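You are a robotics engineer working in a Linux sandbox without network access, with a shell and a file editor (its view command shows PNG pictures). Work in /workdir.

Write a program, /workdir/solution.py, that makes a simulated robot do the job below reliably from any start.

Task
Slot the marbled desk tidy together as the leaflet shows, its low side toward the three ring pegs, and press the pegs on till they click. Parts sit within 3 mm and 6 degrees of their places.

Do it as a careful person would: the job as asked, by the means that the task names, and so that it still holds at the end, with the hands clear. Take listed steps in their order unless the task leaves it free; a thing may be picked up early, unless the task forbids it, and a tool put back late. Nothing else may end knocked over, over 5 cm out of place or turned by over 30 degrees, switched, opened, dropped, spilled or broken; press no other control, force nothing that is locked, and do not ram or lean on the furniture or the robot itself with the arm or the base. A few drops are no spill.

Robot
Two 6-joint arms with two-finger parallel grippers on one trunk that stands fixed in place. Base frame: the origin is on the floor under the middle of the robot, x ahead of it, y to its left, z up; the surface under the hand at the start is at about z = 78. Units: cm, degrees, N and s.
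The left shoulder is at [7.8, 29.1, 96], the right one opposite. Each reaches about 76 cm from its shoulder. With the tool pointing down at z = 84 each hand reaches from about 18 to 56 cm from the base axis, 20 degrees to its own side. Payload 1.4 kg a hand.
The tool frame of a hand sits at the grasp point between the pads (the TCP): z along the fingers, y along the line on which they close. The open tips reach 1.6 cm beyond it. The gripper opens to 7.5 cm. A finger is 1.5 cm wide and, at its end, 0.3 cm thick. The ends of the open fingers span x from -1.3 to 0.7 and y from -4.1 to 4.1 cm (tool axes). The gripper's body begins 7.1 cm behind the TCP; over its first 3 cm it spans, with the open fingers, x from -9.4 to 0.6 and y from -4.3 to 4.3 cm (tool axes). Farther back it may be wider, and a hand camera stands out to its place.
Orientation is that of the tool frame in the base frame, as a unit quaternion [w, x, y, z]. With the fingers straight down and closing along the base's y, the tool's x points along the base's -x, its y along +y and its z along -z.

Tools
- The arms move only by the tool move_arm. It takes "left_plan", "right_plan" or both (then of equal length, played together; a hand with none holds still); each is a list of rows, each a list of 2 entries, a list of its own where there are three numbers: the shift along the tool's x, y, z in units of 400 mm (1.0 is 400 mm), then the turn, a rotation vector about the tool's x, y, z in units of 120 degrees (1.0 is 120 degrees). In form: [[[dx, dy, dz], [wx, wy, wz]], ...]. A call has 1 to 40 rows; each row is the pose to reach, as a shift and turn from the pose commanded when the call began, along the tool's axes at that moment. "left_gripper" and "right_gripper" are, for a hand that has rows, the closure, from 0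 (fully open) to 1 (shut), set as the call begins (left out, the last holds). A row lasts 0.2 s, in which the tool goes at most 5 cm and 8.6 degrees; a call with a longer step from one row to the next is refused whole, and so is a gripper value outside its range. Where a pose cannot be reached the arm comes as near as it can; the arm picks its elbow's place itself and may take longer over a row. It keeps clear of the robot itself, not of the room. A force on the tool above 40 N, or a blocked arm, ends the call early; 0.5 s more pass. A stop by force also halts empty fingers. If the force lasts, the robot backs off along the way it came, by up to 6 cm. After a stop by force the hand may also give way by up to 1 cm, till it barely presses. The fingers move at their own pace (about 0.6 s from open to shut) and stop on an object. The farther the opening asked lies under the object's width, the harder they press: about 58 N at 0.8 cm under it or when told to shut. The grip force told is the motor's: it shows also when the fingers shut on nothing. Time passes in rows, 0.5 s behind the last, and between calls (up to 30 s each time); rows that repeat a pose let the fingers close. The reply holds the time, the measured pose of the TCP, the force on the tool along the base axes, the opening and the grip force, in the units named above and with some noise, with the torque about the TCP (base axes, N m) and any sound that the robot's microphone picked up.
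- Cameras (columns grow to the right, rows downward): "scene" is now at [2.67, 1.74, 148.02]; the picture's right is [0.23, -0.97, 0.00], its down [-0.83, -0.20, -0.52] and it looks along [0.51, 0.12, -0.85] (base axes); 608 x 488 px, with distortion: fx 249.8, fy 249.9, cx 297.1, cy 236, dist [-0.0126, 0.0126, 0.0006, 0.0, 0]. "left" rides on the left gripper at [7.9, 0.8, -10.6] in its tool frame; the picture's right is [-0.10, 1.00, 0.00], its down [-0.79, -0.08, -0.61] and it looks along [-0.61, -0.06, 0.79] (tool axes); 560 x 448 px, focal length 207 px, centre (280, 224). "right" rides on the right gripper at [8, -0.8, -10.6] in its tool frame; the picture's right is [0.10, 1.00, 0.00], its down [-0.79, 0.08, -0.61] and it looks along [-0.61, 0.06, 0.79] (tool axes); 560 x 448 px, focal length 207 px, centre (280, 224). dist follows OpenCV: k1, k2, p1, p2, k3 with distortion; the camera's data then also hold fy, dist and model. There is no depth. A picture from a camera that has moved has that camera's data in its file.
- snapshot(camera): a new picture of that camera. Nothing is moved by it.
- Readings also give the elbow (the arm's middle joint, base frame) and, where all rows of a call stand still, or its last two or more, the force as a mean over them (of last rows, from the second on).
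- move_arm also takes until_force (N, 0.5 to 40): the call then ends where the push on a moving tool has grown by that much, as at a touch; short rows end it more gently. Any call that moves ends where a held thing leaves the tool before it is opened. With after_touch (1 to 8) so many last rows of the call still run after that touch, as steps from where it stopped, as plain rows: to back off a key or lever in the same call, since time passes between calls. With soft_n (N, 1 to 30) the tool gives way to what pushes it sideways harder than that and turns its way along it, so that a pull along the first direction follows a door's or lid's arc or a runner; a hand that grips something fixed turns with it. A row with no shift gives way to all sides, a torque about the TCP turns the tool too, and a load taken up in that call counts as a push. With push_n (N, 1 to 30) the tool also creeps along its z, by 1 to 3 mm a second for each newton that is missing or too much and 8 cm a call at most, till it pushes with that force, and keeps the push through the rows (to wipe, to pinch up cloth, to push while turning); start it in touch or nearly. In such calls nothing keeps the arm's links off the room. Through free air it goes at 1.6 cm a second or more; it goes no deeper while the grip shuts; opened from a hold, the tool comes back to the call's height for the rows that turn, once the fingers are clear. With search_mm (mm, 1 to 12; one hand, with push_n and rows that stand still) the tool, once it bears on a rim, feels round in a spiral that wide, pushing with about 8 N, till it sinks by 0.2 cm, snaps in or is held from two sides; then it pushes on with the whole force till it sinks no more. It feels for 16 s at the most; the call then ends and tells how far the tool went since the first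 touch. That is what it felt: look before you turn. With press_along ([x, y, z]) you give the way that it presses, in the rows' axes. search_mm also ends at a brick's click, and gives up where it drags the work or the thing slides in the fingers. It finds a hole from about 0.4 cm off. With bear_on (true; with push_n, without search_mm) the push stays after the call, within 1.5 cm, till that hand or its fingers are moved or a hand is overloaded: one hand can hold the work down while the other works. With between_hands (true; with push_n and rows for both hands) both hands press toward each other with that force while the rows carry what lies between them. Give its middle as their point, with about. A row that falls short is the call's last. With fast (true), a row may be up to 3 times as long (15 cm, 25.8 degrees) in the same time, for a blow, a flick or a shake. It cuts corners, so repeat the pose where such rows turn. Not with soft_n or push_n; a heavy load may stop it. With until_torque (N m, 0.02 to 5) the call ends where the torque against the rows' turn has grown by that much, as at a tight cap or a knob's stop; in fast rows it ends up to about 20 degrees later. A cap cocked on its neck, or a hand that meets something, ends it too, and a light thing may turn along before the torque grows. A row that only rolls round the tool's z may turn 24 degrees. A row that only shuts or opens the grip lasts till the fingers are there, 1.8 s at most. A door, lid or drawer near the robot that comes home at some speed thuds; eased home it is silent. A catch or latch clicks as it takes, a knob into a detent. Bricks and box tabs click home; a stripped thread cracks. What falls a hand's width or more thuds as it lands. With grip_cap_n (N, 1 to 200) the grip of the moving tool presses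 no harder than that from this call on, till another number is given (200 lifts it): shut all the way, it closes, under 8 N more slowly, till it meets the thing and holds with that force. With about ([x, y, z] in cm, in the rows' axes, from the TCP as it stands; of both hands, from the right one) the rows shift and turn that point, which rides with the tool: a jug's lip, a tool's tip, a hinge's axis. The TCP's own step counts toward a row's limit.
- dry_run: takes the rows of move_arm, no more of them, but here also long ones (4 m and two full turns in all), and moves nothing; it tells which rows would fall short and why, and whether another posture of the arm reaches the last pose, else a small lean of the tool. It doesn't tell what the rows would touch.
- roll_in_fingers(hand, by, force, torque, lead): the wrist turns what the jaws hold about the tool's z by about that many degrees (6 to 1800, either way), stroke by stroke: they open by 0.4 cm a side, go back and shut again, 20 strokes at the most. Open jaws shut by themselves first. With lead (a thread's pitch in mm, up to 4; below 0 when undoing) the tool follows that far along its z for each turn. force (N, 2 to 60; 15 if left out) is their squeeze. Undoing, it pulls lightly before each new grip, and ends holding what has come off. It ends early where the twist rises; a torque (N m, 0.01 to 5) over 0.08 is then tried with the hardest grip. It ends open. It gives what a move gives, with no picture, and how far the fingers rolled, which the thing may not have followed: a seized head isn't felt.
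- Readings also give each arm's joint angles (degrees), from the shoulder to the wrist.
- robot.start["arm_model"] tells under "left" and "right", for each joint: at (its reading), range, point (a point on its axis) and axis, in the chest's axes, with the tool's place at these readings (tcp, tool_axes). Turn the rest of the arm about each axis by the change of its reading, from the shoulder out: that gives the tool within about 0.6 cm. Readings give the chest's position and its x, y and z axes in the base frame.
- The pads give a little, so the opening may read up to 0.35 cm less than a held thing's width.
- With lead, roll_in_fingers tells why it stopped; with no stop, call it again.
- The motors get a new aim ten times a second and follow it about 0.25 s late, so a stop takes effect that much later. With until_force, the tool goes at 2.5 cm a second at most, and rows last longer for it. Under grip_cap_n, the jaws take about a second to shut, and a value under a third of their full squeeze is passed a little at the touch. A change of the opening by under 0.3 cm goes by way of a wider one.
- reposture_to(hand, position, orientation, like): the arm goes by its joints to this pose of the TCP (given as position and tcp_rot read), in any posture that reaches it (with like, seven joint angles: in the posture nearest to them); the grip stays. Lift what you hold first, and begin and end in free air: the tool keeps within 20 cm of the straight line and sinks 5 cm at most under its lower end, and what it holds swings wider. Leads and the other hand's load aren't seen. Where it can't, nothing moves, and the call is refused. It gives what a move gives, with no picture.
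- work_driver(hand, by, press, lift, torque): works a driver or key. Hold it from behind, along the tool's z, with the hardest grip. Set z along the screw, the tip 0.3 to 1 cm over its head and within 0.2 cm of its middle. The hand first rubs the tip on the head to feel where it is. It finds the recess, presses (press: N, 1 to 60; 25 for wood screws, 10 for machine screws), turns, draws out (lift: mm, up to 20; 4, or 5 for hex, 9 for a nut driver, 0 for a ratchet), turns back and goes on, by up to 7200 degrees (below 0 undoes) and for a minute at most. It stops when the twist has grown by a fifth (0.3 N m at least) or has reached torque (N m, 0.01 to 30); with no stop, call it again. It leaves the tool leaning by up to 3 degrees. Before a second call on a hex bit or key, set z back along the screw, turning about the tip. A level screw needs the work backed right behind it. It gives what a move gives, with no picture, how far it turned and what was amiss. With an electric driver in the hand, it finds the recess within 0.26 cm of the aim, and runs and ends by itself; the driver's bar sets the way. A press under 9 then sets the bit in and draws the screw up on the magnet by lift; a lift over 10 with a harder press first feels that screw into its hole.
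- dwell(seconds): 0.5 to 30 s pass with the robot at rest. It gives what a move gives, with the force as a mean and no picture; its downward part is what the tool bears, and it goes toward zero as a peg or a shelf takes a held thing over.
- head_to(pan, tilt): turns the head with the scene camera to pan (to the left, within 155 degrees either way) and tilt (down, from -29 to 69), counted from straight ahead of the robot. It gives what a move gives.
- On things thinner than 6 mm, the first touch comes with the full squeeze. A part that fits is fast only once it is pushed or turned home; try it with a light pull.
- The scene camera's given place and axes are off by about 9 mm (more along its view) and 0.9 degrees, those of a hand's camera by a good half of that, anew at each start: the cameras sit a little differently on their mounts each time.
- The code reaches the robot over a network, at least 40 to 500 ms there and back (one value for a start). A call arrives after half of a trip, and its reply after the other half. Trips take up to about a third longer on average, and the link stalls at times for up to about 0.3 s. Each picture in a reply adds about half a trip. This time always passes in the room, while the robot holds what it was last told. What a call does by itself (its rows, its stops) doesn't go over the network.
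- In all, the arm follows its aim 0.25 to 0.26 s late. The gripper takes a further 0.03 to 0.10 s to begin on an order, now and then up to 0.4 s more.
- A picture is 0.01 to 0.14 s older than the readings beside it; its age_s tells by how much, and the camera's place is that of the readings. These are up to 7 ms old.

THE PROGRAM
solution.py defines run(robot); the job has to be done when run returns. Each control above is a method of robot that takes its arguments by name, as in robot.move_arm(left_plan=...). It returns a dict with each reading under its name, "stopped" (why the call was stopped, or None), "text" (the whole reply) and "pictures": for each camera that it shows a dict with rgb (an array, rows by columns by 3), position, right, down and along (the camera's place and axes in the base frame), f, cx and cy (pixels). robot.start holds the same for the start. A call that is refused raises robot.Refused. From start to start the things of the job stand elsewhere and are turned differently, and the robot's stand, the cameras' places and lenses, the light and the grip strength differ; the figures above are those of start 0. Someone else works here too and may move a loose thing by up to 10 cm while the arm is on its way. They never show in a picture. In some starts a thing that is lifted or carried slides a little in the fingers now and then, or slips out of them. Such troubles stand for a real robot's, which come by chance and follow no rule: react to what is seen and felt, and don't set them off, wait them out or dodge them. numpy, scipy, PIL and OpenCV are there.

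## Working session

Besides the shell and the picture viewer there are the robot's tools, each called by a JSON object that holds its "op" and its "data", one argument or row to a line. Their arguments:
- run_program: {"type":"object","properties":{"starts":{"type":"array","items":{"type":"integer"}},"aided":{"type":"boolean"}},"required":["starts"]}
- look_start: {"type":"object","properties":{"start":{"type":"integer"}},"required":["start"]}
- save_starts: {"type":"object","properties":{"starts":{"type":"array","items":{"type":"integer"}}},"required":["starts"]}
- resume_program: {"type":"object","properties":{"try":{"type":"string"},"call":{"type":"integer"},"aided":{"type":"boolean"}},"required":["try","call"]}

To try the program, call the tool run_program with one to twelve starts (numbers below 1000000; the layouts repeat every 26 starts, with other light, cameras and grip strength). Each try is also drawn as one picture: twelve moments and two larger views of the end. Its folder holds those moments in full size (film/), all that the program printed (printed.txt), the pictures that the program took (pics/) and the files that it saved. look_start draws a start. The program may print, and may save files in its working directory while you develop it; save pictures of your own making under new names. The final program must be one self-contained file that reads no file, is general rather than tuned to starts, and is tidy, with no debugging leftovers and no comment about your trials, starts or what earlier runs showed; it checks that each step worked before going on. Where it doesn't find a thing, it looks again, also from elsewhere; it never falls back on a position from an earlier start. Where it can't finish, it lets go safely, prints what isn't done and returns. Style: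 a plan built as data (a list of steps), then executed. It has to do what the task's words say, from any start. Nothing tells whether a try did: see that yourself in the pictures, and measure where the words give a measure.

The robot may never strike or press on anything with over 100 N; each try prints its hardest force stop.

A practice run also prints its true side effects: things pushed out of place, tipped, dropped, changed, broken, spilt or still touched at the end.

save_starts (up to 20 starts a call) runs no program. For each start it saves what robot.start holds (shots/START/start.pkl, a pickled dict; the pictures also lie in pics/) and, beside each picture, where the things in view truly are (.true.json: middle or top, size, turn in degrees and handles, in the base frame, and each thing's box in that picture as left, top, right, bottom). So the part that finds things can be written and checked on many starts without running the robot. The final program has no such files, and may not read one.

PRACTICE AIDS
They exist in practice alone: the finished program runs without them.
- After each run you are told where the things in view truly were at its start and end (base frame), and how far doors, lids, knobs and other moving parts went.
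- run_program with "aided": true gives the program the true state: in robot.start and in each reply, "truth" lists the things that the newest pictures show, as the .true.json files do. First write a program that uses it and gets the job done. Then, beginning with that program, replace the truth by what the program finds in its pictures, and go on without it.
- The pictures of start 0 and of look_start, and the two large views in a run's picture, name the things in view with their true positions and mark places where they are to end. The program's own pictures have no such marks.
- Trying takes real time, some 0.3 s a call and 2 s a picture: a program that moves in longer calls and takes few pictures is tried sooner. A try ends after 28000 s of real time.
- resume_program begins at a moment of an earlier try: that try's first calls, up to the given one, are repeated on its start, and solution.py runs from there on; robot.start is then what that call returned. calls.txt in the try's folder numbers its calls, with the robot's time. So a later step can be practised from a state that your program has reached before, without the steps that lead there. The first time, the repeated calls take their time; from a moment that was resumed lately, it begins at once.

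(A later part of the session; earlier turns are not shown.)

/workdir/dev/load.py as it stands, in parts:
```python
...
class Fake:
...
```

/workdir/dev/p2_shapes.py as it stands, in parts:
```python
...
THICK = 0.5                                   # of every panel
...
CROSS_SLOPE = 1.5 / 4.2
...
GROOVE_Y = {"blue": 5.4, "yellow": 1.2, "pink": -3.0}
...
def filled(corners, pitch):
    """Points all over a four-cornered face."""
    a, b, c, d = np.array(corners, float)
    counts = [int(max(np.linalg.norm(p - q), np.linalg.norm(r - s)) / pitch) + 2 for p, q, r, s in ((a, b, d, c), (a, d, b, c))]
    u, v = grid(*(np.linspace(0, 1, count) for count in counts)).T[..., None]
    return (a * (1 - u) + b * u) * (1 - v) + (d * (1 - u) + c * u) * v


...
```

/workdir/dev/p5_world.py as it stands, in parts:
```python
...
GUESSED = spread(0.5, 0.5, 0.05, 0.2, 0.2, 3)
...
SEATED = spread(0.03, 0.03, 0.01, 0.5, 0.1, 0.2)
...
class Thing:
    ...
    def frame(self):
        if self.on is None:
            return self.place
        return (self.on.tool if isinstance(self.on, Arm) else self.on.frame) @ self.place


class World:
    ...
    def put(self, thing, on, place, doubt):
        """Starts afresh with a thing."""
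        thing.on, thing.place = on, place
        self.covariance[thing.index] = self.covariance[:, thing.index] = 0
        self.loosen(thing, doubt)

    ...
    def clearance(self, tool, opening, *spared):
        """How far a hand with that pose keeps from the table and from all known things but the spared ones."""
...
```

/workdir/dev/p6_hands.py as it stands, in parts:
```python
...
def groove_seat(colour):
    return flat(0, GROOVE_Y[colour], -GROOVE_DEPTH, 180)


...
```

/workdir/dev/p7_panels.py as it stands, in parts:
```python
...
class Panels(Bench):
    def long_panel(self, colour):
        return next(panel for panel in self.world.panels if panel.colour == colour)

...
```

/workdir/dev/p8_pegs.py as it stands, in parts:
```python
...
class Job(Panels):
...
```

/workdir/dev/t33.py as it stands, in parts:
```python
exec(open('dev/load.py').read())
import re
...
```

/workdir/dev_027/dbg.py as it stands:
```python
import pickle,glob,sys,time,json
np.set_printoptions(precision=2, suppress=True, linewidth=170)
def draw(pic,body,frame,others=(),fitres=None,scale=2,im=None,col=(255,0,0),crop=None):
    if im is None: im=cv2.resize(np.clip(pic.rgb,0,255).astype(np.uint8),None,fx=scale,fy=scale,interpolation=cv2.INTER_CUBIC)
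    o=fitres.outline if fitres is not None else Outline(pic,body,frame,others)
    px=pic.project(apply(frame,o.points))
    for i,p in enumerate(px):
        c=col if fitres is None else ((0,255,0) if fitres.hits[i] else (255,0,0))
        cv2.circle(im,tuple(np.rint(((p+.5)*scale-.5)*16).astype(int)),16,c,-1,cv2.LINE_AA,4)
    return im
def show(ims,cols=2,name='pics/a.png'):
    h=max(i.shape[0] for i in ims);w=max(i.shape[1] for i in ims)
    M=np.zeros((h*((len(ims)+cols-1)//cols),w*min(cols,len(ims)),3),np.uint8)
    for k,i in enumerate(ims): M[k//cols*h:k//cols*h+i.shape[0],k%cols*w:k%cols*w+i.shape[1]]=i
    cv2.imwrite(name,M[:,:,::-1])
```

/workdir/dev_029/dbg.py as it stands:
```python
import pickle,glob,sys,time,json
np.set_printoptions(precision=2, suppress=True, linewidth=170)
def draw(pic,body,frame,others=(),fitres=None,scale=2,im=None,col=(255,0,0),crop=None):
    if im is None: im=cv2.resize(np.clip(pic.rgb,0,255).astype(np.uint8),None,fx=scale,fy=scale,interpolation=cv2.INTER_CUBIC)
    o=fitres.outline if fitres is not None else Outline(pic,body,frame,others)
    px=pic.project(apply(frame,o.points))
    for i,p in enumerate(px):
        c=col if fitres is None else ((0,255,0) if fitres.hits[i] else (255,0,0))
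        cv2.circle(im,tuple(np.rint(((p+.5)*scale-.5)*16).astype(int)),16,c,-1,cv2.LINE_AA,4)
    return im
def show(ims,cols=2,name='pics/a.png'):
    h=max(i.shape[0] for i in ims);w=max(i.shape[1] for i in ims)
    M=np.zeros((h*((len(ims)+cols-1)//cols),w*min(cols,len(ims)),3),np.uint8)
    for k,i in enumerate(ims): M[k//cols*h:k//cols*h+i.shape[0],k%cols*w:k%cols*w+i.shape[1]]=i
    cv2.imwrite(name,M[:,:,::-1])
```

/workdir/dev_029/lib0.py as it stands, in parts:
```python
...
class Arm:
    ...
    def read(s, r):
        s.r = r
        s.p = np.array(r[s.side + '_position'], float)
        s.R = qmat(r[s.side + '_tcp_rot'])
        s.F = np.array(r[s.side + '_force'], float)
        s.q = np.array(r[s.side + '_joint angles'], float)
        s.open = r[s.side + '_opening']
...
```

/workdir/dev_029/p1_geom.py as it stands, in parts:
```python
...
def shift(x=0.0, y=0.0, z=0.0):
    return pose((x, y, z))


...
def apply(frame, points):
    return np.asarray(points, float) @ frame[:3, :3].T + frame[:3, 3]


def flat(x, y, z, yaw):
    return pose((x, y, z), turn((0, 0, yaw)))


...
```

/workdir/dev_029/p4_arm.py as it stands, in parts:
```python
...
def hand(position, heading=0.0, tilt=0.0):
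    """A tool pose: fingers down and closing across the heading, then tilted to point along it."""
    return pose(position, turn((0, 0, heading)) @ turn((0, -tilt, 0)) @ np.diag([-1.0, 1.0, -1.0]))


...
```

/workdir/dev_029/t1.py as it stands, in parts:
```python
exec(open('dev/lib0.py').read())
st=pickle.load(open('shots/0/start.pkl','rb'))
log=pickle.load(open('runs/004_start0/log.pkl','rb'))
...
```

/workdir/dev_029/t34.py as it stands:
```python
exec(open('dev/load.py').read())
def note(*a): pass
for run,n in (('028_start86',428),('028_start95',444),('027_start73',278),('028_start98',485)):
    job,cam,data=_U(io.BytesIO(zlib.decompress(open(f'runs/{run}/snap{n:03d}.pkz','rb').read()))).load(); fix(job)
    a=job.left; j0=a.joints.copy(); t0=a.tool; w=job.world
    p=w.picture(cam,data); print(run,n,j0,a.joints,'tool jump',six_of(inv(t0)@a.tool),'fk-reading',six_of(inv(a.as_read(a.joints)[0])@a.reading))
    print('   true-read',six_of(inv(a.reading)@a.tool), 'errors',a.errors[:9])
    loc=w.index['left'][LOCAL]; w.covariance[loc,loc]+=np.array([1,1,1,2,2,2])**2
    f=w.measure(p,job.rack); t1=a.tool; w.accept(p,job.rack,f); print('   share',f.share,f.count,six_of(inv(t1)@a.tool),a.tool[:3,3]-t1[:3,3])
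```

```bash
cd /workdir; for r in runs/03[01]_start*; do echo "== $r"; grep -E "heard|touch|pressed" $r/log.txt | grep -v "thud" | cut -c1-90 | awk '{printf "%s | ", $0} END{print ""}' | sed -E 's/ +/ /g; s/REPLY None//g' | cut -c1-900; done
```

```text
== runs/030_start104
330 502  ['heard: snap'] | 331 502 touch [ 0.03 -0.07 0.08 0.24 -0.08 0.04] [-3. 0.8 6.8] | 369 557  ['heard: snap'] | 370 557 touch [ 0.04 -0.06 -0.06 0.05 0.27 0.31] [-2.1 0.3 7.9] | 408 614 touch [ 0.34 -0.05 0.11 0.25 0.32 -0.11] [-1.7 0.4 7. ] | 409 616  ['heard: snap'] | 409 616 pressed 10 [ 0.35 -0.07 -0.55 -0.62 0.43 0.01] [-11.6 4.8 27.2] | 
== runs/030_start106
469 777 touch [ 0.5 0.09 0.47 0.16 -0.35 -0.12] [-3.1 0.9 12.4] | 477 786 touch [ 0.13 0.13 0.45 0.05 -0.47 -0.01] [-5. 1.7 12.2] | 483 794 touch [ 0.5 0.21 0.46 0.19 -0.43 -0.06] [-1.7 1.1 10.6] | 490 802 touch [ 0.23 -0.02 0.2 -0.04 0.32 -0.13] [-4.1 0.9 6.4] | 491 805  ['heard: snap'] | 491 805 pressed 10 [ 0.2 -0.14 -0.18 -0.42 0.22 -0.17] [-1.9 1.1 12. ] | 561 912 touch [ 0.14 0.01 0.06 -0.1 0.28 -0.1 ] [1.3 1.3 4.7] | 562 916  ['heard: snap'] | 562 916 pressed 10 [ 0.09 -0.1 -0.2 -0.53 0.15 -0.06] [-4.6 1.3 12.5] | 633 1026 touch [ 0.15 -0.03 0.12 -0.36 0.39 0.05] [-1.9 0.9 7.4] | 634 1029  ['heard: snap'] | 634 1029 pressed 10 [ 0.17 -0.24 -0.15 -0.77 0.28 0.06] [-7.7 1.8 14.3] | 
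== runs/030_start108
320 513 touch [ 0.32 -0.01 0.1 0.24 0.71 -0.26] [-1.2 0.2 6.3] | 321 516  ['heard: snap'] | 321 516 pressed 10 [ 0.45 -0.08 -0.21 -0.35 0.33 0.02] [-6. 0.4 17.8] | 360 574  ['heard: snap'] | 361 574 touch [ 0.08 -0.03 -0.04 -0.11 0.17 0.12] [-2.2 -0.2 6.7] | 399 634 touch [ 0.2 -0.01 0.05 0.19 -0.17 -0.12] [-3.4 0. 8.1] | 400 637  ['heard: snap'] | 400 637 pressed 10 [ 0.16 -0.17 -0.47 -0.66 -0.1 0.09] [-11.5 5.2 26.2] | 
== runs/030_start110
512 713 touch [ 0.52 0.13 0.45 0.04 -0.82 0. ] [-0.2 0.2 6.8] | 520 720 touch [ 0.33 0.25 0.47 -0.15 -0.73 0.01] [-4.9 0.8 7.4] | 528 727 touch [ 0.77 0.26 0.51 0.32 -0.84 -0.29] [-3.5 -0.2 7.7] | 536 735 touch [ 0.2 -0.03 0.06 -0.87 -0.33 0.04] [-0.5 0.6 5.2] | 537 737  ['heard: snap'] | 537 737 pressed 10 [ 0.16 -0.2 -0.06 -1.19 -0.61 -0.06] [-5.1 3.1 13. ] | 607 833 touch [ 0.19 0.02 0.12 -0.11 -0.46 -0.15] [-2.8 0.5 7.6] | 608 836  ['heard: snap'] | 608 836 pressed 10 [ 0.21 -0.21 -0.06 -0.39 -0.6 -0.21] [-4. 2.6 10.1] | 675 924  ['heard: snap'] | 676 924 touch [ 0.05 -0.02 -0.05 0.07 0.26 -0.18] [-6.5 2.1 5. ] | 
== runs/030_start113
437 793 touch [ 0.16 -0.05 0.22 0.11 -0.14 0.02] [-1.3 0.2 6.8] | 438 796  ['heard: snap'] | 438 796 pressed 10 [ 0.28 -0.27 -0.1 -0.24 0.11 -0.1 ] [-5.9 0.5 13.1] | 508 919 touch [ 0.15 0. 0.17 0.08 -0.17 0.01] [-3.5 1.2 7.2] | 509 922  ['heard: snap'] | 509 922 pressed 10 [ 0.18 -0.09 -0.1 -0.04 -0.46 0.14] [-5.6 1.7 12.7] | 549 989 touch [ 0.25 -0.04 0.14 0.18 -0.26 0.08] [-2.5 0.4 7.6] | 550 992  ['heard: snap'] | 550 992 pressed 10 [ 0.31 -0.14 -0.15 0.04 -0.22 0.12] [-5. 1.7 18.4] | 
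== runs/030_start117

== runs/030_start118
383 571  ['heard: snap'] | 384 571 touch [ 0.08 -0.08 0.06 0.06 0.33 -0.16] [-3.2 0.2 5.8] | 499 725 touch [ 0.06 -0.11 0.11 0.06 0.36 0.16] [-1.3 0.5 7.3] | 500 728  ['heard: snap'] | 500 728 pressed 10 [ 0.07 -0.07 -0.15 -0.1 0.22 0.05] [-2.6 2. 10.5] | 537 780 touch [ 0.12 -0.11 0.12 -0.05 0.39 -0.02] [-1.9 1.5 6.7] | 538 782  ['heard: snap'] | 538 782 pressed 10 [ 0.1 -0.02 -0.22 -0.15 0.31 0.11] [-4.5 2.6 16.5] | 
== runs/030_start119
517 808 touch [ 0.33 0.17 0.52 0.3 -0.09 0.26] [-1.7 0.9 10.1] | 525 817 touch [ 0.12 -0.04 0.18 -0.15 -0.17 -0.35] [-0.6 1. 7.2] | 526 820  ['heard: snap'] | 526 820 pressed 10 [ 0.2 -0.21 -0.1 -0.32 -0.45 -0.27] [-3.2 1. 14.8] | 565 878 touch [ 0.16 -0. 0.15 0.36 -0.16 0.06] [-1.2 -0.1 7.6] | 566 881  ['heard: snap'] | 566 881 pressed 10 [ 0.17 -0.13 -0.09 0.22 -0.28 -0.01] [-3.5 0.8 12.6] | 633 987  ['heard: snap'] | 634 987 touch [ 0.04 -0. -0.05 0.03 0.2 -0.01] [-1.7 0.4 7.1] | 
== runs/030_start121
546 772 touch [ 0.01 -0.06 0.3 0.14 0.2 -0.14] [-4.4 2.6 6. ] | 547 774  ['heard: snap'] | 547 774 pressed 10 [ 0.13 0.01 -0.15 -0.33 0.11 0.06] [-6.9 2.7 13.3] | 
== runs/030_start123
415 599  ['heard: snap'] | 416 599 touch [ 0.1 -0.06 0.01 -0.09 0.1 0.02] [-2.6 -1.2 5.2] | 455 649  ['heard: snap'] | 456 649 touch [ 0.16 -0.04 -0.02 0.21 -0.16 0.06] [-1.9 -0.7 5.9] | 495 706  ['heard: snap'] | 496 706 touch [ 0.08 -0.01 -0.12 -0.1 -0.13 -0.19] [-2.8 -0.9 7. ] | 
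== runs/030_start128
395 685 touch [ 0.1 -0.03 0.21 -0.01 0.1 -0.55] [-2. 0.9 7.9] | 396 688  ['heard: snap'] | 396 688 pressed 10 [ 0.25 -0.15 -0.12 -0.26 -0.12 -0.49] [-3.2 1.9 13.9] | 464 799 touch [ 0.12 0. 0.24 0.33 -0.13 -0.54] [-2.1 0.7 6.8] | 465 802  ['heard: snap'] | 465 802 pressed 10 [ 0.22 -0.04 -0.13 0.34 -0.2 -0.43] [-3.2 0.5 12.1] | 584 981  ['heard: snap'] | 585 981 touch [ 0.04 -0.01 0.07 -0.43 0.27 -0.32] [-2.8 0.5 7.6] | 
== runs/030_start129
347 506 touch [ 0.03 -0.03 0.26 -0.01 0.05 0.66] [-2.1 -0.6 6.9] | 348 509  ['heard: snap'] | 348 509 pressed 10 [ 0.06 -0.03 -0.21 -0.01 0.04 0.66] [-3.7 0.7 11.7] | 390 565 touch [ 0.29 -0.14 0.48 -0.4 -0.16 0.14] [-6.2 0.2 15.1] | 397 572 touch [ 0.14 -0.02 0.28 -0.09 -0.29 -0.39] [-2.3 0.1 5.3] | 398 575  ['heard: snap'] | 398 575 pressed 10 [ 0.18 -0.06 -0.24 -0.35 -0.44 -0.25] [-2.6 1.3 13.6] | 437 629 touch [ 0.15 -0.01 0.19 0.46 -0.26 0.38] [-2. 0.2 8.2] | 438 632  ['heard: snap'] | 438 632 pressed 10 [ 0.14 0.01 -0.27 0.21 -0.28 0.52] [-7.7 2.6 21.5] | 
== runs/031_start134
332 583 touch [ 0.2 -0.03 0.12 0.07 1.96 -0.47] [-2.7 -0.1 8.3] | 333 586  ['heard: snap'] | 333 586 pressed 10 [ 0.38 -0.07 -0.21 -0.45 1.3 -0.59] [-3.6 1.3 11.5] | 371 650 touch [ 0.09 -0.01 0.18 0.27 -0.12 0.11] [-1.4 0.2 7.6] | 372 654  ['heard: snap'] | 372 654 pressed 10 [ 0.14 0.06 -0.24 0.15 -0.01 0.25] [-8.5 0.1 19.9] | 412 722  ['heard: snap'] | 413 722 touch [-0.06 -0.05 0.02 0.02 -0.21 -0.24] [-2.2 0.1 8. ] | 
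== runs/031_start135

== runs/031_start137
437 638 touch [ 0.02 0.04 0.26 0.33 -0.18 0.24] [-1.6 -0.5 5.7] | 438 640  ['heard: snap'] | 438 640 pressed 10 [ 0.17 -0.08 -0.08 0.03 -0.37 0.19] [-4.4 0.7 14.3] | 510 735 touch [ 0.07 -0.01 0.1 0.14 -0.05 0.2 ] [-2.9 3. 7.1] | 511 738  ['heard: snap'] | 511 738 pressed 10 [ 0.13 -0.05 -0.08 0.15 0.05 0.19] [-4.2 2.7 11.5] | 579 828 touch [ 0.13 0.01 0.1 0.04 -0.69 -0.42] [-1.1 -0.2 6. ] | 580 830  ['heard: snap'] | 580 830 pressed 10 [ 0.22 -0.08 -0.11 -0.22 -0.85 -0.56] [-3.7 1.9 14.8] | 
== runs/031_start138
536 734 touch [ 0.33 -0.01 0.58 -0.32 -1.46 0.28] [-6.5 3.6 16.9] | 542 740 touch [ 0.12 -0.07 0.14 -0.02 -0.15 -0.37] [-0.3 2.8 6.9] | 543 743 pressed 10 [ 0.06 -0.02 -0.12 -0.06 -0.43 -0.35] [-3. 3.8 12.1] | 544 745 pressed 18 [ 0.09 -0.09 -0.21 -0.38 -0.69 -0.17] [-7.5 6.7 20.2] | 545 747 pressed 26 [ 0.06 -0.12 -0.41 -0.67 -0.68 -0.1 ] [-8.7 6.8 26.6] | 551 753 touch [ 0.2 -0.09 0.01 -0.27 0.77 -0.22] [-0.5 -0.1 0.4] | 552 755 pressed 10 [ 0.22 -0.2 -0.26 -0.82 0.2 0.03] [-3.6 4.2 13.3] | 553 758 pressed 18 [ 0.23 -0.21 -0.33 -0.86 0.22 0.18] [-8.2 5.7 18.7] | 554 760 pressed 26 [ 0.25 -0.21 -0.4 -0.89 0.2 0.28] [-9.5 7.6 26.2] | 562 766 touch [ 0.21 -0.11 0.05 -0.24 0.68 -0.45] [ 0.8 0.1 -0.3] | 563 769 pressed 10 [ 0.2 -0.2 -0.38 -0.44 0.25 -0.17] [-0.9 3.5 12.5] | 564 771 pressed 18 [ 0.19 -0.19 -0.48 -0.52 0.08 -0.09] [-4.9 3.1 15.8] | 565 774 pressed 26 [ 0.19 -0.2 -0.58 -0.69 0
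== runs/031_start141
334 534  ['heard: snap'] | 335 534 touch [ 0.07 -0.01 -0.05 0.14 0.3 0.31] [-2. 0.1 9.6] | 372 584  ['heard: snap'] | 373 584 touch [ 0.14 -0.01 -0.07 0.04 0.03 0.02] [-1.7 0.5 7.2] | 414 647  ['heard: snap'] | 415 647 touch [ 0.21 0. -0.04 0.02 -0.35 -0.3 ] [-3.8 0.2 8.8] | 
== runs/031_start143

== runs/031_start146
383 684 touch [ 0.14 -0.05 0.18 0.18 0.37 0.08] [-1.5 0.6 7.6] | 384 687  ['heard: snap'] | 384 687 pressed 10 [ 0.13 -0.1 -0.11 0.16 0.23 0.08] [-3.3 1.2 12.8] | 455 806  ['heard: snap'] | 456 806 touch [ 0.19 -0.03 -0.08 -0.28 0.31 0.09] [-2.8 0.1 5.3] | 493 869  ['heard: snap'] | 494 869 touch [ 0.12 -0.05 0.03 0.12 -0.04 -0.01] [-2.4 0.8 6.5] | 
== runs/031_start147
510 829 touch [ 0.06 -0.07 0.24 0.44 -0.12 -0.01] [-2.3 0.4 7.9] | 511 832  ['heard: snap'] | 511 832 pressed 10 [ 0.2 -0.06 -0.08 0.14 -0.18 0.09] [-6.7 3. 12. ] | 580 940  ['heard: snap'] | 581 940 touch [ 0.05 -0.01 0.08 -0.04 0.14 -0.15] [-1.8 1.7 6.6] | 623 1004 touch [ 0.02 -0.06 0.2 0.14 0.22 -0.43] [-4.3 2.5 7.1] | 624 1007  ['heard: snap'] | 624 1007 pressed 10 [ 0.13 0. -0.06 0.01 0.12 -0.35] [-2.2 2.5 13.3] | 
== runs/031_start149
435 835  ['heard: snap'] | 436 835 touch [ 0.11 -0.06 0.04 0.09 0.2 -0.07] [-3.4 -2.2 5.5] | 477 902 touch [ 0.07 -0.02 0.07 0.09 -0.1 -0.12] [-1.9 0.9 6.2] | 478 906  ['heard: snap'] | 478 906 pressed 10 [ 0.11 -0.06 -0.16 -0.03 -0.23 -0.12] [-5.6 1.4 13.9] | 518 979  ['heard: snap'] | 519 979 touch [ 0.15 -0.02 0.03 -0.34 0.08 -0.04] [-2.7 -0.4 6. ] | 
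== runs/031_start150
395 714 touch [ 0.15 -0.02 0.2 0.04 -0.03 -0.08] [-1. 0. 7.2] | 396 718  ['heard: snap'] | 396 718 pressed 10 [ 0.23 -0.21 -0.07 -0.28 -0.29 -0.13] [-3.4 0.7 11.9] | 462 828  ['heard: snap'] | 463 828 touch [ 0.13 -0.01 -0.02 -0. 0.13 0.17] [-3.4 0.5 5.7] | 502 894  ['heard: snap'] | 503 894 touch [ 0.09 -0.02 -0.01 0.19 0.02 0.07] [-1.5 0.1 6.5] | 
== runs/031_start152
331 546 touch [ 0.21 -0.05 0.17 0.26 -0.24 0.03] [-1.8 0. 6.9] | 332 549  ['heard: snap'] | 332 549 pressed 10 [ 0.19 -0.03 -0.22 0.16 -0.42 0.02] [-4.6 0.3 17.7] | 401 655  ['heard: snap'] | 402 655 touch [ 0.19 -0.03 -0.01 -0.04 -0.24 0.13] [-1.7 0.6 7. ] | 441 717 touch [ 0.11 -0.06 0.06 0.21 0.16 0.24] [-1.7 2.2 6.9] | 442 720  ['heard: snap'] | 442 720 pressed 10 [ 0.08 -0.04 -0.11 0.16 0.41 0.29] [-4.1 1.5 4.6] | 
== runs/031_start153
324 478 touch [ 0.09 -0.06 0.26 -0.07 0.06 -0.19] [ 0. -0.3 6.1] | 325 480  ['heard: snap'] | 325 480 pressed 10 [ 0.22 -0.13 -0.13 -0.24 -0.05 -0.24] [-2.7 -0.1 14. ] | 362 534  ['heard: snap'] | 363 534 touch [-0.02 -0.01 -0.01 -0.19 0.34 0.05] [-3.7 0.9 6.9] | 402 589 touch [ 0.56 0.17 0.64 0.52 -1.73 -0.61] [-2.8 2.7 14.1] | 409 596  ['heard: snap'] | 410 596 touch [-0.14 -0.01 0.06 0.12 -0.23 -0.41] [-1.9 -0.7 7.7] | 
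```

```bash
cd /workdir; sed -n '530,575p' runs/031_start138/calls.txt | cut -c1-200; awk '$1>=520 && $1<=575' runs/031_start138/log.txt | grep " see " | cut -c1-150
```

```text
530 729.0 s snapshot
531 730.2 s move_arm
532 730.3 s snapshot
533 731.4 s move_arm
534 732.1 s move_arm
535 734.1 s move_arm
536 734.2 s snapshot
537 735.7 s move_arm
538 735.8 s snapshot
539 737.1 s move_arm
540 737.9 s move_arm
541 740.1 s move_arm
542 740.2 s snapshot
543 742.7 s move_arm
544 744.9 s move_arm
545 747.1 s move_arm
546 748.5 s move_arm
547 748.5 s snapshot
548 749.6 s move_arm
549 750.4 s move_arm
550 752.6 s move_arm
551 752.6 s snapshot
552 755.4 s move_arm
553 757.5 s move_arm
554 759.7 s move_arm
555 761.1 s move_arm
556 761.1 s snapshot
557 762.3 s move_arm
558 763.0 s move_arm
559 763.8 s move_arm
560 764.6 s move_arm
561 766.5 s move_arm
562 766.6 s snapshot
563 769.2 s move_arm
564 771.3 s move_arm
565 773.5 s move_arm
566 774.9 s move_arm
567 774.9 s snapshot
568 775.9 s dry_run
569 776.0 s dry_run
570 777.8 s move_arm
571 781.2 s move_arm
572 781.2 s snapshot
573 783.5 s move_arm
574 783.5 s snapshot
575 786.1 s move_arm
520  717 see left rack 0.79 93 [-0.17 -0.14 -0.01  0.07  0.07 -0.1 ]
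520  717 see left orange peg 0.89 34 [ 0.01 -0.03 -0.01 -0.02  0.01 -2.6 ]
522  718 see left rack 0.61 65 [ 0.18 -0.53 -0.05  0.    0.01 -0.05]
522  718 see left orange peg 0.45 18 [ 0.1   0.1   0.04  0.02  0.11 -6.61]
528  727 see left base 0.73 303 [-0.07 -0.11 -0.05 -0.05 -0.02  0.19]
528  727 see left orange peg 0.36 9 [ 0.08 -0.    0.12  0.01  0.2  -0.  ]
528  727 see left orange peg 0.85 22 [ 0.61  0.   -0.29 -0.    6.72 -0.  ]
530  729 see left base 0.75 272 [ 0.02 -0.05 -0.1   0.05 -0.    0.06]
530  729 see left orange peg 0.92 24 [ 0.08 -0.    0.    0.   -2.33 -0.  ]
532  730 see left base 0.67 220 [ 0.09  0.1   0.07  0.01  0.08 -0.04]
532  730 see left orange peg 0.96 25 [ 0.08 -0.01 -0.03  0.01 -1.04 -0.  ]
536  734 see left base 0.68 218 [ 0.08 -0.01 -0.14 -0.05  0.1  -0.06]
536  734 see left orange peg 0.92 24 [ 0.07 -0.01 -0.02  0.01 -0.9  -0.  ]
538  736 see left base 0.69 216 [ 0.01  0.02  0.14  0.04  0.08 -0.29]
538  736 see left orange peg 0.96 25 [ 0.05 -0.01 -0.02  0.   -0.65  0.  ]
542  740 see left base 0.63 191 [-0.02  0.03 -0.07  0.03 -0.03  0.55]
542  740 see left orange peg 0.81 21 [ 0.03 -0.01 -0.01  0.01 -0.2  -0.  ]
547  748 see left base 0.59 173 [ 0.06 -0.17  0.2  -0.05  0.06  1.09]
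547  748 see left orange peg 0.81 21 [ 0.01 -0.01 -0.02  0.02 -0.14  0.  ]
551  753 see left base 0.67 203 [-0.05 -0.08 -0.05  0.05  0.04  0.36]
551  753 see left orange peg 0.88 23 [ 0.02  0.    0.   -0.    0.15 -0.  ]
556  761 see left base 0.61 184 [ 0.09  0.19  0.18 -0.21  0.1  -0.38]
556  761 see left orange peg 0.81 21 [ 0.01  0.   -0.01  0.01  0.01 -0.  ]
562  766 see left base 0.59 178 [-0.14 -0.14 -0.04 -0.07  0.02  0.51]
562  766 see left orange peg 0.88 23 [ 0.02  0.   -0.01  0.    0.06 -0.  ]
567  775 see left base 0.45 136 [-0.08  0.14  0.37 -0.36  0.06 -0.02]
567  775 see left orange peg 0.81 21 [ 0.01  0.01 -0.01 -0.    0.36 -0.  ]
572  781 see left rack 0.95 99 [ 0.63 -1.18 -0.06 -0.01 -0.07 -0.51]
572  781 see left orange peg 0.74 20 [-0.01 -0.   -0.03  0.    0.32  0.  ]
574  784 see left rack 0.85 101 [ 0.36 -0.35  0.04 -0.12  0.08  0.22]
574  784 see left orange peg 0.71 17 [-0.01  0.    0.01  0.01  0.15 -0.  ]
```

```bash
cd /workdir; cp solution.py /tmp/sol_031.py; cat > solution.py <<'E'
def run(robot):
    s = robot.start
    print({k: v for k, v in s.items() if k in ("heard", "clock", "stopped")})
    print(s["text"][:900])
    r = robot.snapshot(camera="left")
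    print(sorted(r.keys())); print(r["text"][:900])
E
```

```text
(no output)
```

{"op": "resume_program", "data": {
  "try": "031_start138",
  "call": 542
}}

```text
start 138: the program ran to its end; ended at 740 s after 1 calls; force stops 0; side effects: dt peg2 is still touched; picture: runs/032_start138/film.png
truly, at the start (base frame, cm): tidy base middle [45.3, 12.4, 79.1], turned 113.0 degrees; long panel middle [42.4, -19.1, 81.7], turned 2.0 degrees; long panel middle [42.7, -27.9, 82.5], turned 2.0 degrees; long panel middle [42.0, -10.3, 83.2], turned 2.0 degrees; cross panel middle [41.9, -5.9, 83.1], turned 2.0 degrees; cross panel middle [42.2, -14.7, 83.1], turned 2.0 degrees; cross panel middle [42.5, -23.5, 83.1], turned -178.0 degrees; cross panel middle [42.8, -32.3, 83.1], turned 2.0 degrees; ring peg middle [54.1, -13.2, 79.1], turned 105.0 degrees; ring peg middle [34.4, -24.4, 80.0], turned 125.0 degrees; ring peg middle [50.9, -21.9, 80.0], turned -45.0 degrees; panel board middle [42.5, -21.7, 79.4], turned -88.0 degrees; baking paper middle [68.0, -29.1, 78.2], its own corners [[55.7, -12.6, 78.5], [55.7, -45.6, 78.0], [80.2, -45.7, 78.2], [80.2, -12.7, 78.6]], 100% lying open; heart charm middle [65.1, -3.9, 78.5], turned -90.0 degrees; baking paper middle [70.9, -29.3, 78.2], its own corners [[56.6, -14.6, 78.3], [60.9, -47.3, 78.1], [85.2, -44.1, 78.2], [80.9, -11.4, 78.6]], 100% lying open; rose charm middle [66.5, 1.5, 78.5], turned -90.0 degrees
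truly, at the end (base frame, cm): tidy base middle [41.3, 11.5, 79.1], turned -147.0 degrees; long panel middle [39.8, 14.0, 81.7], turned 33.0 degrees; long panel middle [42.0, 10.5, 82.5], turned 33.0 degrees; long panel middle [44.3, 6.9, 83.2], turned 33.0 degrees; cross panel middle [43.9, 11.7, 83.8], turned -58.0 degrees; cross panel middle [36.5, 6.9, 83.8], turned -58.0 degrees; cross panel middle [40.2, 9.3, 83.8], turned -58.0 degrees; cross panel middle [47.6, 14.0, 83.8], turned -57.0 degrees; ring peg middle [37.2, -13.7, 80.0], turned 96.0 degrees; ring peg middle [35.0, -25.5, 80.0], turned 124.0 degrees; ring peg middle [41.8, 19.0, 80.8], turned -44.0 degrees; bottle top middle [60.2, 29.9, 79.1], turned -67.0 degrees; bottle top middle [60.2, 33.7, 79.1], turned -90.0 degrees; bottle top middle [63.8, 29.9, 79.1], turned -21.0 degrees; steel cap dish middle [63.8, 31.8, 78.9], turned -90.0 degrees; bottle top middle [63.8, 33.7, 79.1], turned -44.0 degrees
{'stopped': None, 'clock': 740.2, 'heard': 'snap'}
taken
['pictures', 'stopped', 'taken', 'text']
taken
```

```bash
cd /workdir; cp /tmp/sol_031.py solution.py; for r in runs/0{2[4-9],3[01]}_start*; do if grep -q -E "LOST|left the tool|slipped out" $r/log.txt; then echo "== $r"; grep -E "=====|LOST|left the tool|slipped out" $r/log.txt | grep -B1 -E "LOST|left the tool|slipped out" | cut -c1-110; fi; done; ls -d runs/0{2[4-9],3[01]}_start* | wc -l; cat dev/t34.py; cat dev/ed.py
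```

```text
== runs/026_start43
338  577 ===== 6 fit_cross [2, 6.6, -25]
351  604    REPLY stopped in row 9 (left hand): the held thing left the tool; the commanded pose is now the me
351  604 TROUBLE the left arm was stopped (stopped in row 9 (left hand): the held thing left the tool; the com
352  605 LOST teal panel
== runs/031_start135
166  231 ===== 4 fit_cross [4, 2.2, -135]
199  287 LOST teal panel
== runs/031_start143
158  237 ===== 4 fit_cross [4, 2.2, -135]
194  297    REPLY stopped in row 7 (left hand): the held thing left the tool; the commanded pose is now the me
194  297 TROUBLE the left arm was stopped (stopped in row 7 (left hand): the held thing left the tool; the com
195  298 LOST teal panel
70
import glob,re
import numpy as np
# in-hand slides as seen by the watcher: first 'see <cam> X panel' after each 'gripped 0.4'
for run in sorted(glob.glob('runs/02[78]_*')+glob.glob('runs/03*')):
    L=open(run+'/log.txt').read().split('\n'); out=[]; step=''
    for l in L:
        if '=====' in l: step=l.split()[3]
        m=re.search(r'see (left|right) (\w+) (panel|peg) [\d.]+ \d+ \[([^\]]*)\]',l)
        if m:
            v=np.array(m.group(4).split(),float)
            if m.group(3)=='panel' and (abs(v[4])>2 or abs(v[0])>0.5 or abs(v[2])>0.45): out.append(f'{l.split()[0]}:s{step} {m.group(2)} x{v[0]:.1f} z{v[2]:.1f} p{v[4]:.0f}')
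        if 'left the tool' in l and 'REPLY' in l or 'thud' in l: out.append(f'{l.split()[0]}:s{step} OUT')
    if out: print(run[5:],' | '.join(out))
def sub(f, a, b, n=1):
    import glob; f=glob.glob(f'/workdir/dev/{f}_*.py')[0]
    s=open(f).read(); assert s.count(a)>=1, (f,a); s=s.replace(a,b) if n==0 else s.replace(a,b,n); open(f,'w').write(s)
def cut(f, start, end, new=''):
    import glob; f=glob.glob(f'/workdir/dev/{f}_*.py')[0]
    s=open(f).read(); i=s.index(start); j=s.index(end,i) if end else len(s); open(f,'w').write(s[:i]+new+s[j:])grep: runs/025_start45/log.txt: No such file or directory
```

```bash
cd /workdir; cat > dev/t35.py <<'E'
exec(open('dev/load.py').read())
def note(*a): pass
job=Job(Fake(pickle.load(open('shots/0/start.pkl','rb')))); w=job.world
w.put(w.base,None,flat(40,20,79.5,0),GUESSED)
for c in GROOVE_Y: w.put(job.long_panel(c),w.base,groove_seat(c),SEATED)
seat=flat(2.2,1.2,.05,90)
def overlap(hold):
    p=apply(hold,filled([(-.4,0,1.57),(.4,0,1.57),(.75,0,-1),(-2.6,0,-1)],0.1))
    d=(6.5+p[:,0]*CROSS_SLOPE-p[:,2])*.94
    return d.max(), p[d>0].mean(0)[0]
for flipped,xs in ((0,(-2.7,-2.4,-2.1,1.5,1.8,2.1)),(1,(-2.15,1.9,2.2,2.5))):
  for x in xs:
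    for depth in (0.3,0.8,1.2,1.6):
        out=[]
        for tilt in (25,35,45):
            hold=hand((x,0,6.5+x*CROSS_SLOPE-depth),180*flipped,tilt)
            h=next((h for h in np.arange(0,4,.1) if all(w.clearance(w.base.frame@seat@shift(z=k)@hold,THICK)>0.1 for k in (h,h+.3,h+.6,h+1))),9)
            out.append('t%d h%.1f ov%.1f cx%.1f'%(tilt,h,*overlap(hold)))
        print(flipped,x,depth,' | '.join(out))
E
python3 dev/t35.py
```

```text
0 -2.7 0.3 t25 h0.0 ov1.9 cx-2.1 | t35 h0.0 ov1.9 cx-2.1 | t45 h0.0 ov1.9 cx-2.1
0 -2.7 0.8 t25 h0.0 ov2.3 cx-2.2 | t35 h0.1 ov2.4 cx-2.2 | t45 h0.3 ov2.3 cx-2.2
0 -2.7 1.2 t25 h0.0 ov2.7 cx-2.2 | t35 h0.5 ov2.7 cx-2.2 | t45 h0.7 ov2.7 cx-2.2
0 -2.7 1.6 t25 h0.4 ov3.1 cx-2.2 | t35 h0.9 ov3.1 cx-2.2 | t45 h1.1 ov3.1 cx-2.2
0 -2.4 0.3 t25 h0.0 ov1.9 cx-1.8 | t35 h0.0 ov1.9 cx-1.8 | t45 h0.0 ov1.9 cx-1.8
0 -2.4 0.8 t25 h0.0 ov2.3 cx-1.9 | t35 h0.0 ov2.4 cx-1.9 | t45 h0.0 ov2.3 cx-1.9
0 -2.4 1.2 t25 h0.0 ov2.7 cx-1.9 | t35 h0.0 ov2.7 cx-1.9 | t45 h0.1 ov2.7 cx-1.9
0 -2.4 1.6 t25 h0.0 ov3.1 cx-1.9 | t35 h0.2 ov3.1 cx-1.9 | t45 h0.5 ov3.1 cx-1.9
0 -2.1 0.3 t25 h0.1 ov1.9 cx-1.5 | t35 h0.0 ov1.9 cx-1.5 | t45 h0.0 ov1.9 cx-1.5
0 -2.1 0.8 t25 h0.6 ov2.3 cx-1.6 | t35 h0.0 ov2.4 cx-1.6 | t45 h0.0 ov2.3 cx-1.6
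0 -2.1 1.2 t25 h1.0 ov2.7 cx-1.6 | t35 h0.0 ov2.7 cx-1.6 | t45 h0.0 ov2.7 cx-1.6
0 -2.1 1.6 t25 h1.4 ov3.1 cx-1.6 | t35 h0.0 ov3.1 cx-1.6 | t45 h0.1 ov3.1 cx-1.6
0 1.5 0.3 t25 h0.0 ov1.9 cx2.1 | t35 h0.0 ov1.9 cx2.1 | t45 h0.0 ov1.9 cx2.1
0 1.5 0.8 t25 h0.0 ov2.3 cx2.0 | t35 h0.1 ov2.4 cx2.0 | t45 h0.3 ov2.3 cx2.0
0 1.5 1.2 t25 h0.0 ov2.7 cx2.0 | t35 h0.5 ov2.7 cx2.0 | t45 h0.7 ov2.7 cx2.0
0 1.5 1.6 t25 h0.4 ov3.1 cx2.0 | t35 h0.9 ov3.1 cx2.0 | t45 h1.1 ov3.1 cx2.0
0 1.8 0.3 t25 h0.0 ov1.9 cx2.4 | t35 h0.0 ov1.9 cx2.4 | t45 h0.0 ov1.9 cx2.4
0 1.8 0.8 t25 h0.0 ov2.3 cx2.3 | t35 h0.0 ov2.4 cx2.3 | t45 h0.0 ov2.3 cx2.3
0 1.8 1.2 t25 h0.0 ov2.7 cx2.3 | t35 h0.0 ov2.7 cx2.3 | t45 h0.1 ov2.7 cx2.3
0 1.8 1.6 t25 h0.0 ov3.1 cx2.3 | t35 h0.2 ov3.1 cx2.3 | t45 h0.5 ov3.1 cx2.3
0 2.1 0.3 t25 h0.1 ov1.9 cx2.7 | t35 h0.0 ov1.9 cx2.7 | t45 h0.0 ov1.9 cx2.7
0 2.1 0.8 t25 h0.6 ov2.3 cx2.6 | t35 h0.0 ov2.4 cx2.6 | t45 h0.0 ov2.3 cx2.6
0 2.1 1.2 t25 h1.0 ov2.7 cx2.6 | t35 h0.0 ov2.7 cx2.6 | t45 h0.0 ov2.7 cx2.6
0 2.1 1.6 t25 h1.4 ov3.1 cx2.6 | t35 h0.0 ov3.1 cx2.6 | t45 h0.1 ov3.1 cx2.6
1 -2.15 0.3 t25 h0.0 ov1.7 cx-2.5 | t35 h0.0 ov1.5 cx-2.6 | t45 h0.3 ov1.3 cx-2.6
1 -2.15 0.8 t25 h0.0 ov2.1 cx-2.5 | t35 h0.5 ov2.0 cx-2.6 | t45 h0.8 ov1.8 cx-2.6
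1 -2.15 1.2 t25 h0.0 ov2.5 cx-2.6 | t35 h0.9 ov2.4 cx-2.6 | t45 h1.2 ov2.2 cx-2.6
1 -2.15 1.6 t25 h0.3 ov2.9 cx-2.6 | t35 h1.3 ov2.7 cx-2.6 | t45 h1.6 ov2.5 cx-2.6
1 1.9 0.3 t25 h0.0 ov1.7 cx1.5 | t35 h0.0 ov1.5 cx1.5 | t45 h0.4 ov1.3 cx1.4
1 1.9 0.8 t25 h0.2 ov2.1 cx1.5 | t35 h0.2 ov2.0 cx1.5 | t45 h0.9 ov1.8 cx1.4
1 1.9 1.2 t25 h0.6 ov2.5 cx1.5 | t35 h0.6 ov2.4 cx1.4 | t45 h1.3 ov2.2 cx1.4
1 1.9 1.6 t25 h1.0 ov2.9 cx1.4 | t35 h1.0 ov2.7 cx1.4 | t45 h1.7 ov2.5 cx1.4
1 2.2 0.3 t25 h0.0 ov1.7 cx1.8 | t35 h0.0 ov1.5 cx1.8 | t45 h0.5 ov1.3 cx1.7
1 2.2 0.8 t25 h0.0 ov2.1 cx1.8 | t35 h0.4 ov2.0 cx1.8 | t45 h1.0 ov1.8 cx1.7
1 2.2 1.2 t25 h0.2 ov2.5 cx1.8 | t35 h0.8 ov2.4 cx1.7 | t45 h1.4 ov2.2 cx1.7
1 2.2 1.6 t25 h0.6 ov2.9 cx1.7 | t35 h1.2 ov2.7 cx1.7 | t45 h1.8 ov2.5 cx1.7
1 2.5 0.3 t25 h0.0 ov1.7 cx2.1 | t35 h0.5 ov1.5 cx2.1 | t45 h0.7 ov1.3 cx2.0
1 2.5 0.8 t25 h0.4 ov2.1 cx2.1 | t35 h1.0 ov2.0 cx2.1 | t45 h1.2 ov1.8 cx2.0
1 2.5 1.2 t25 h0.8 ov2.5 cx2.1 | t35 h1.4 ov2.4 cx2.0 | t45 h1.6 ov2.2 cx2.0
1 2.5 1.6 t25 h1.2 ov2.9 cx2.0 | t35 h1.8 ov2.7 cx2.0 | t45 h2.0 ov2.5 cx2.0
```

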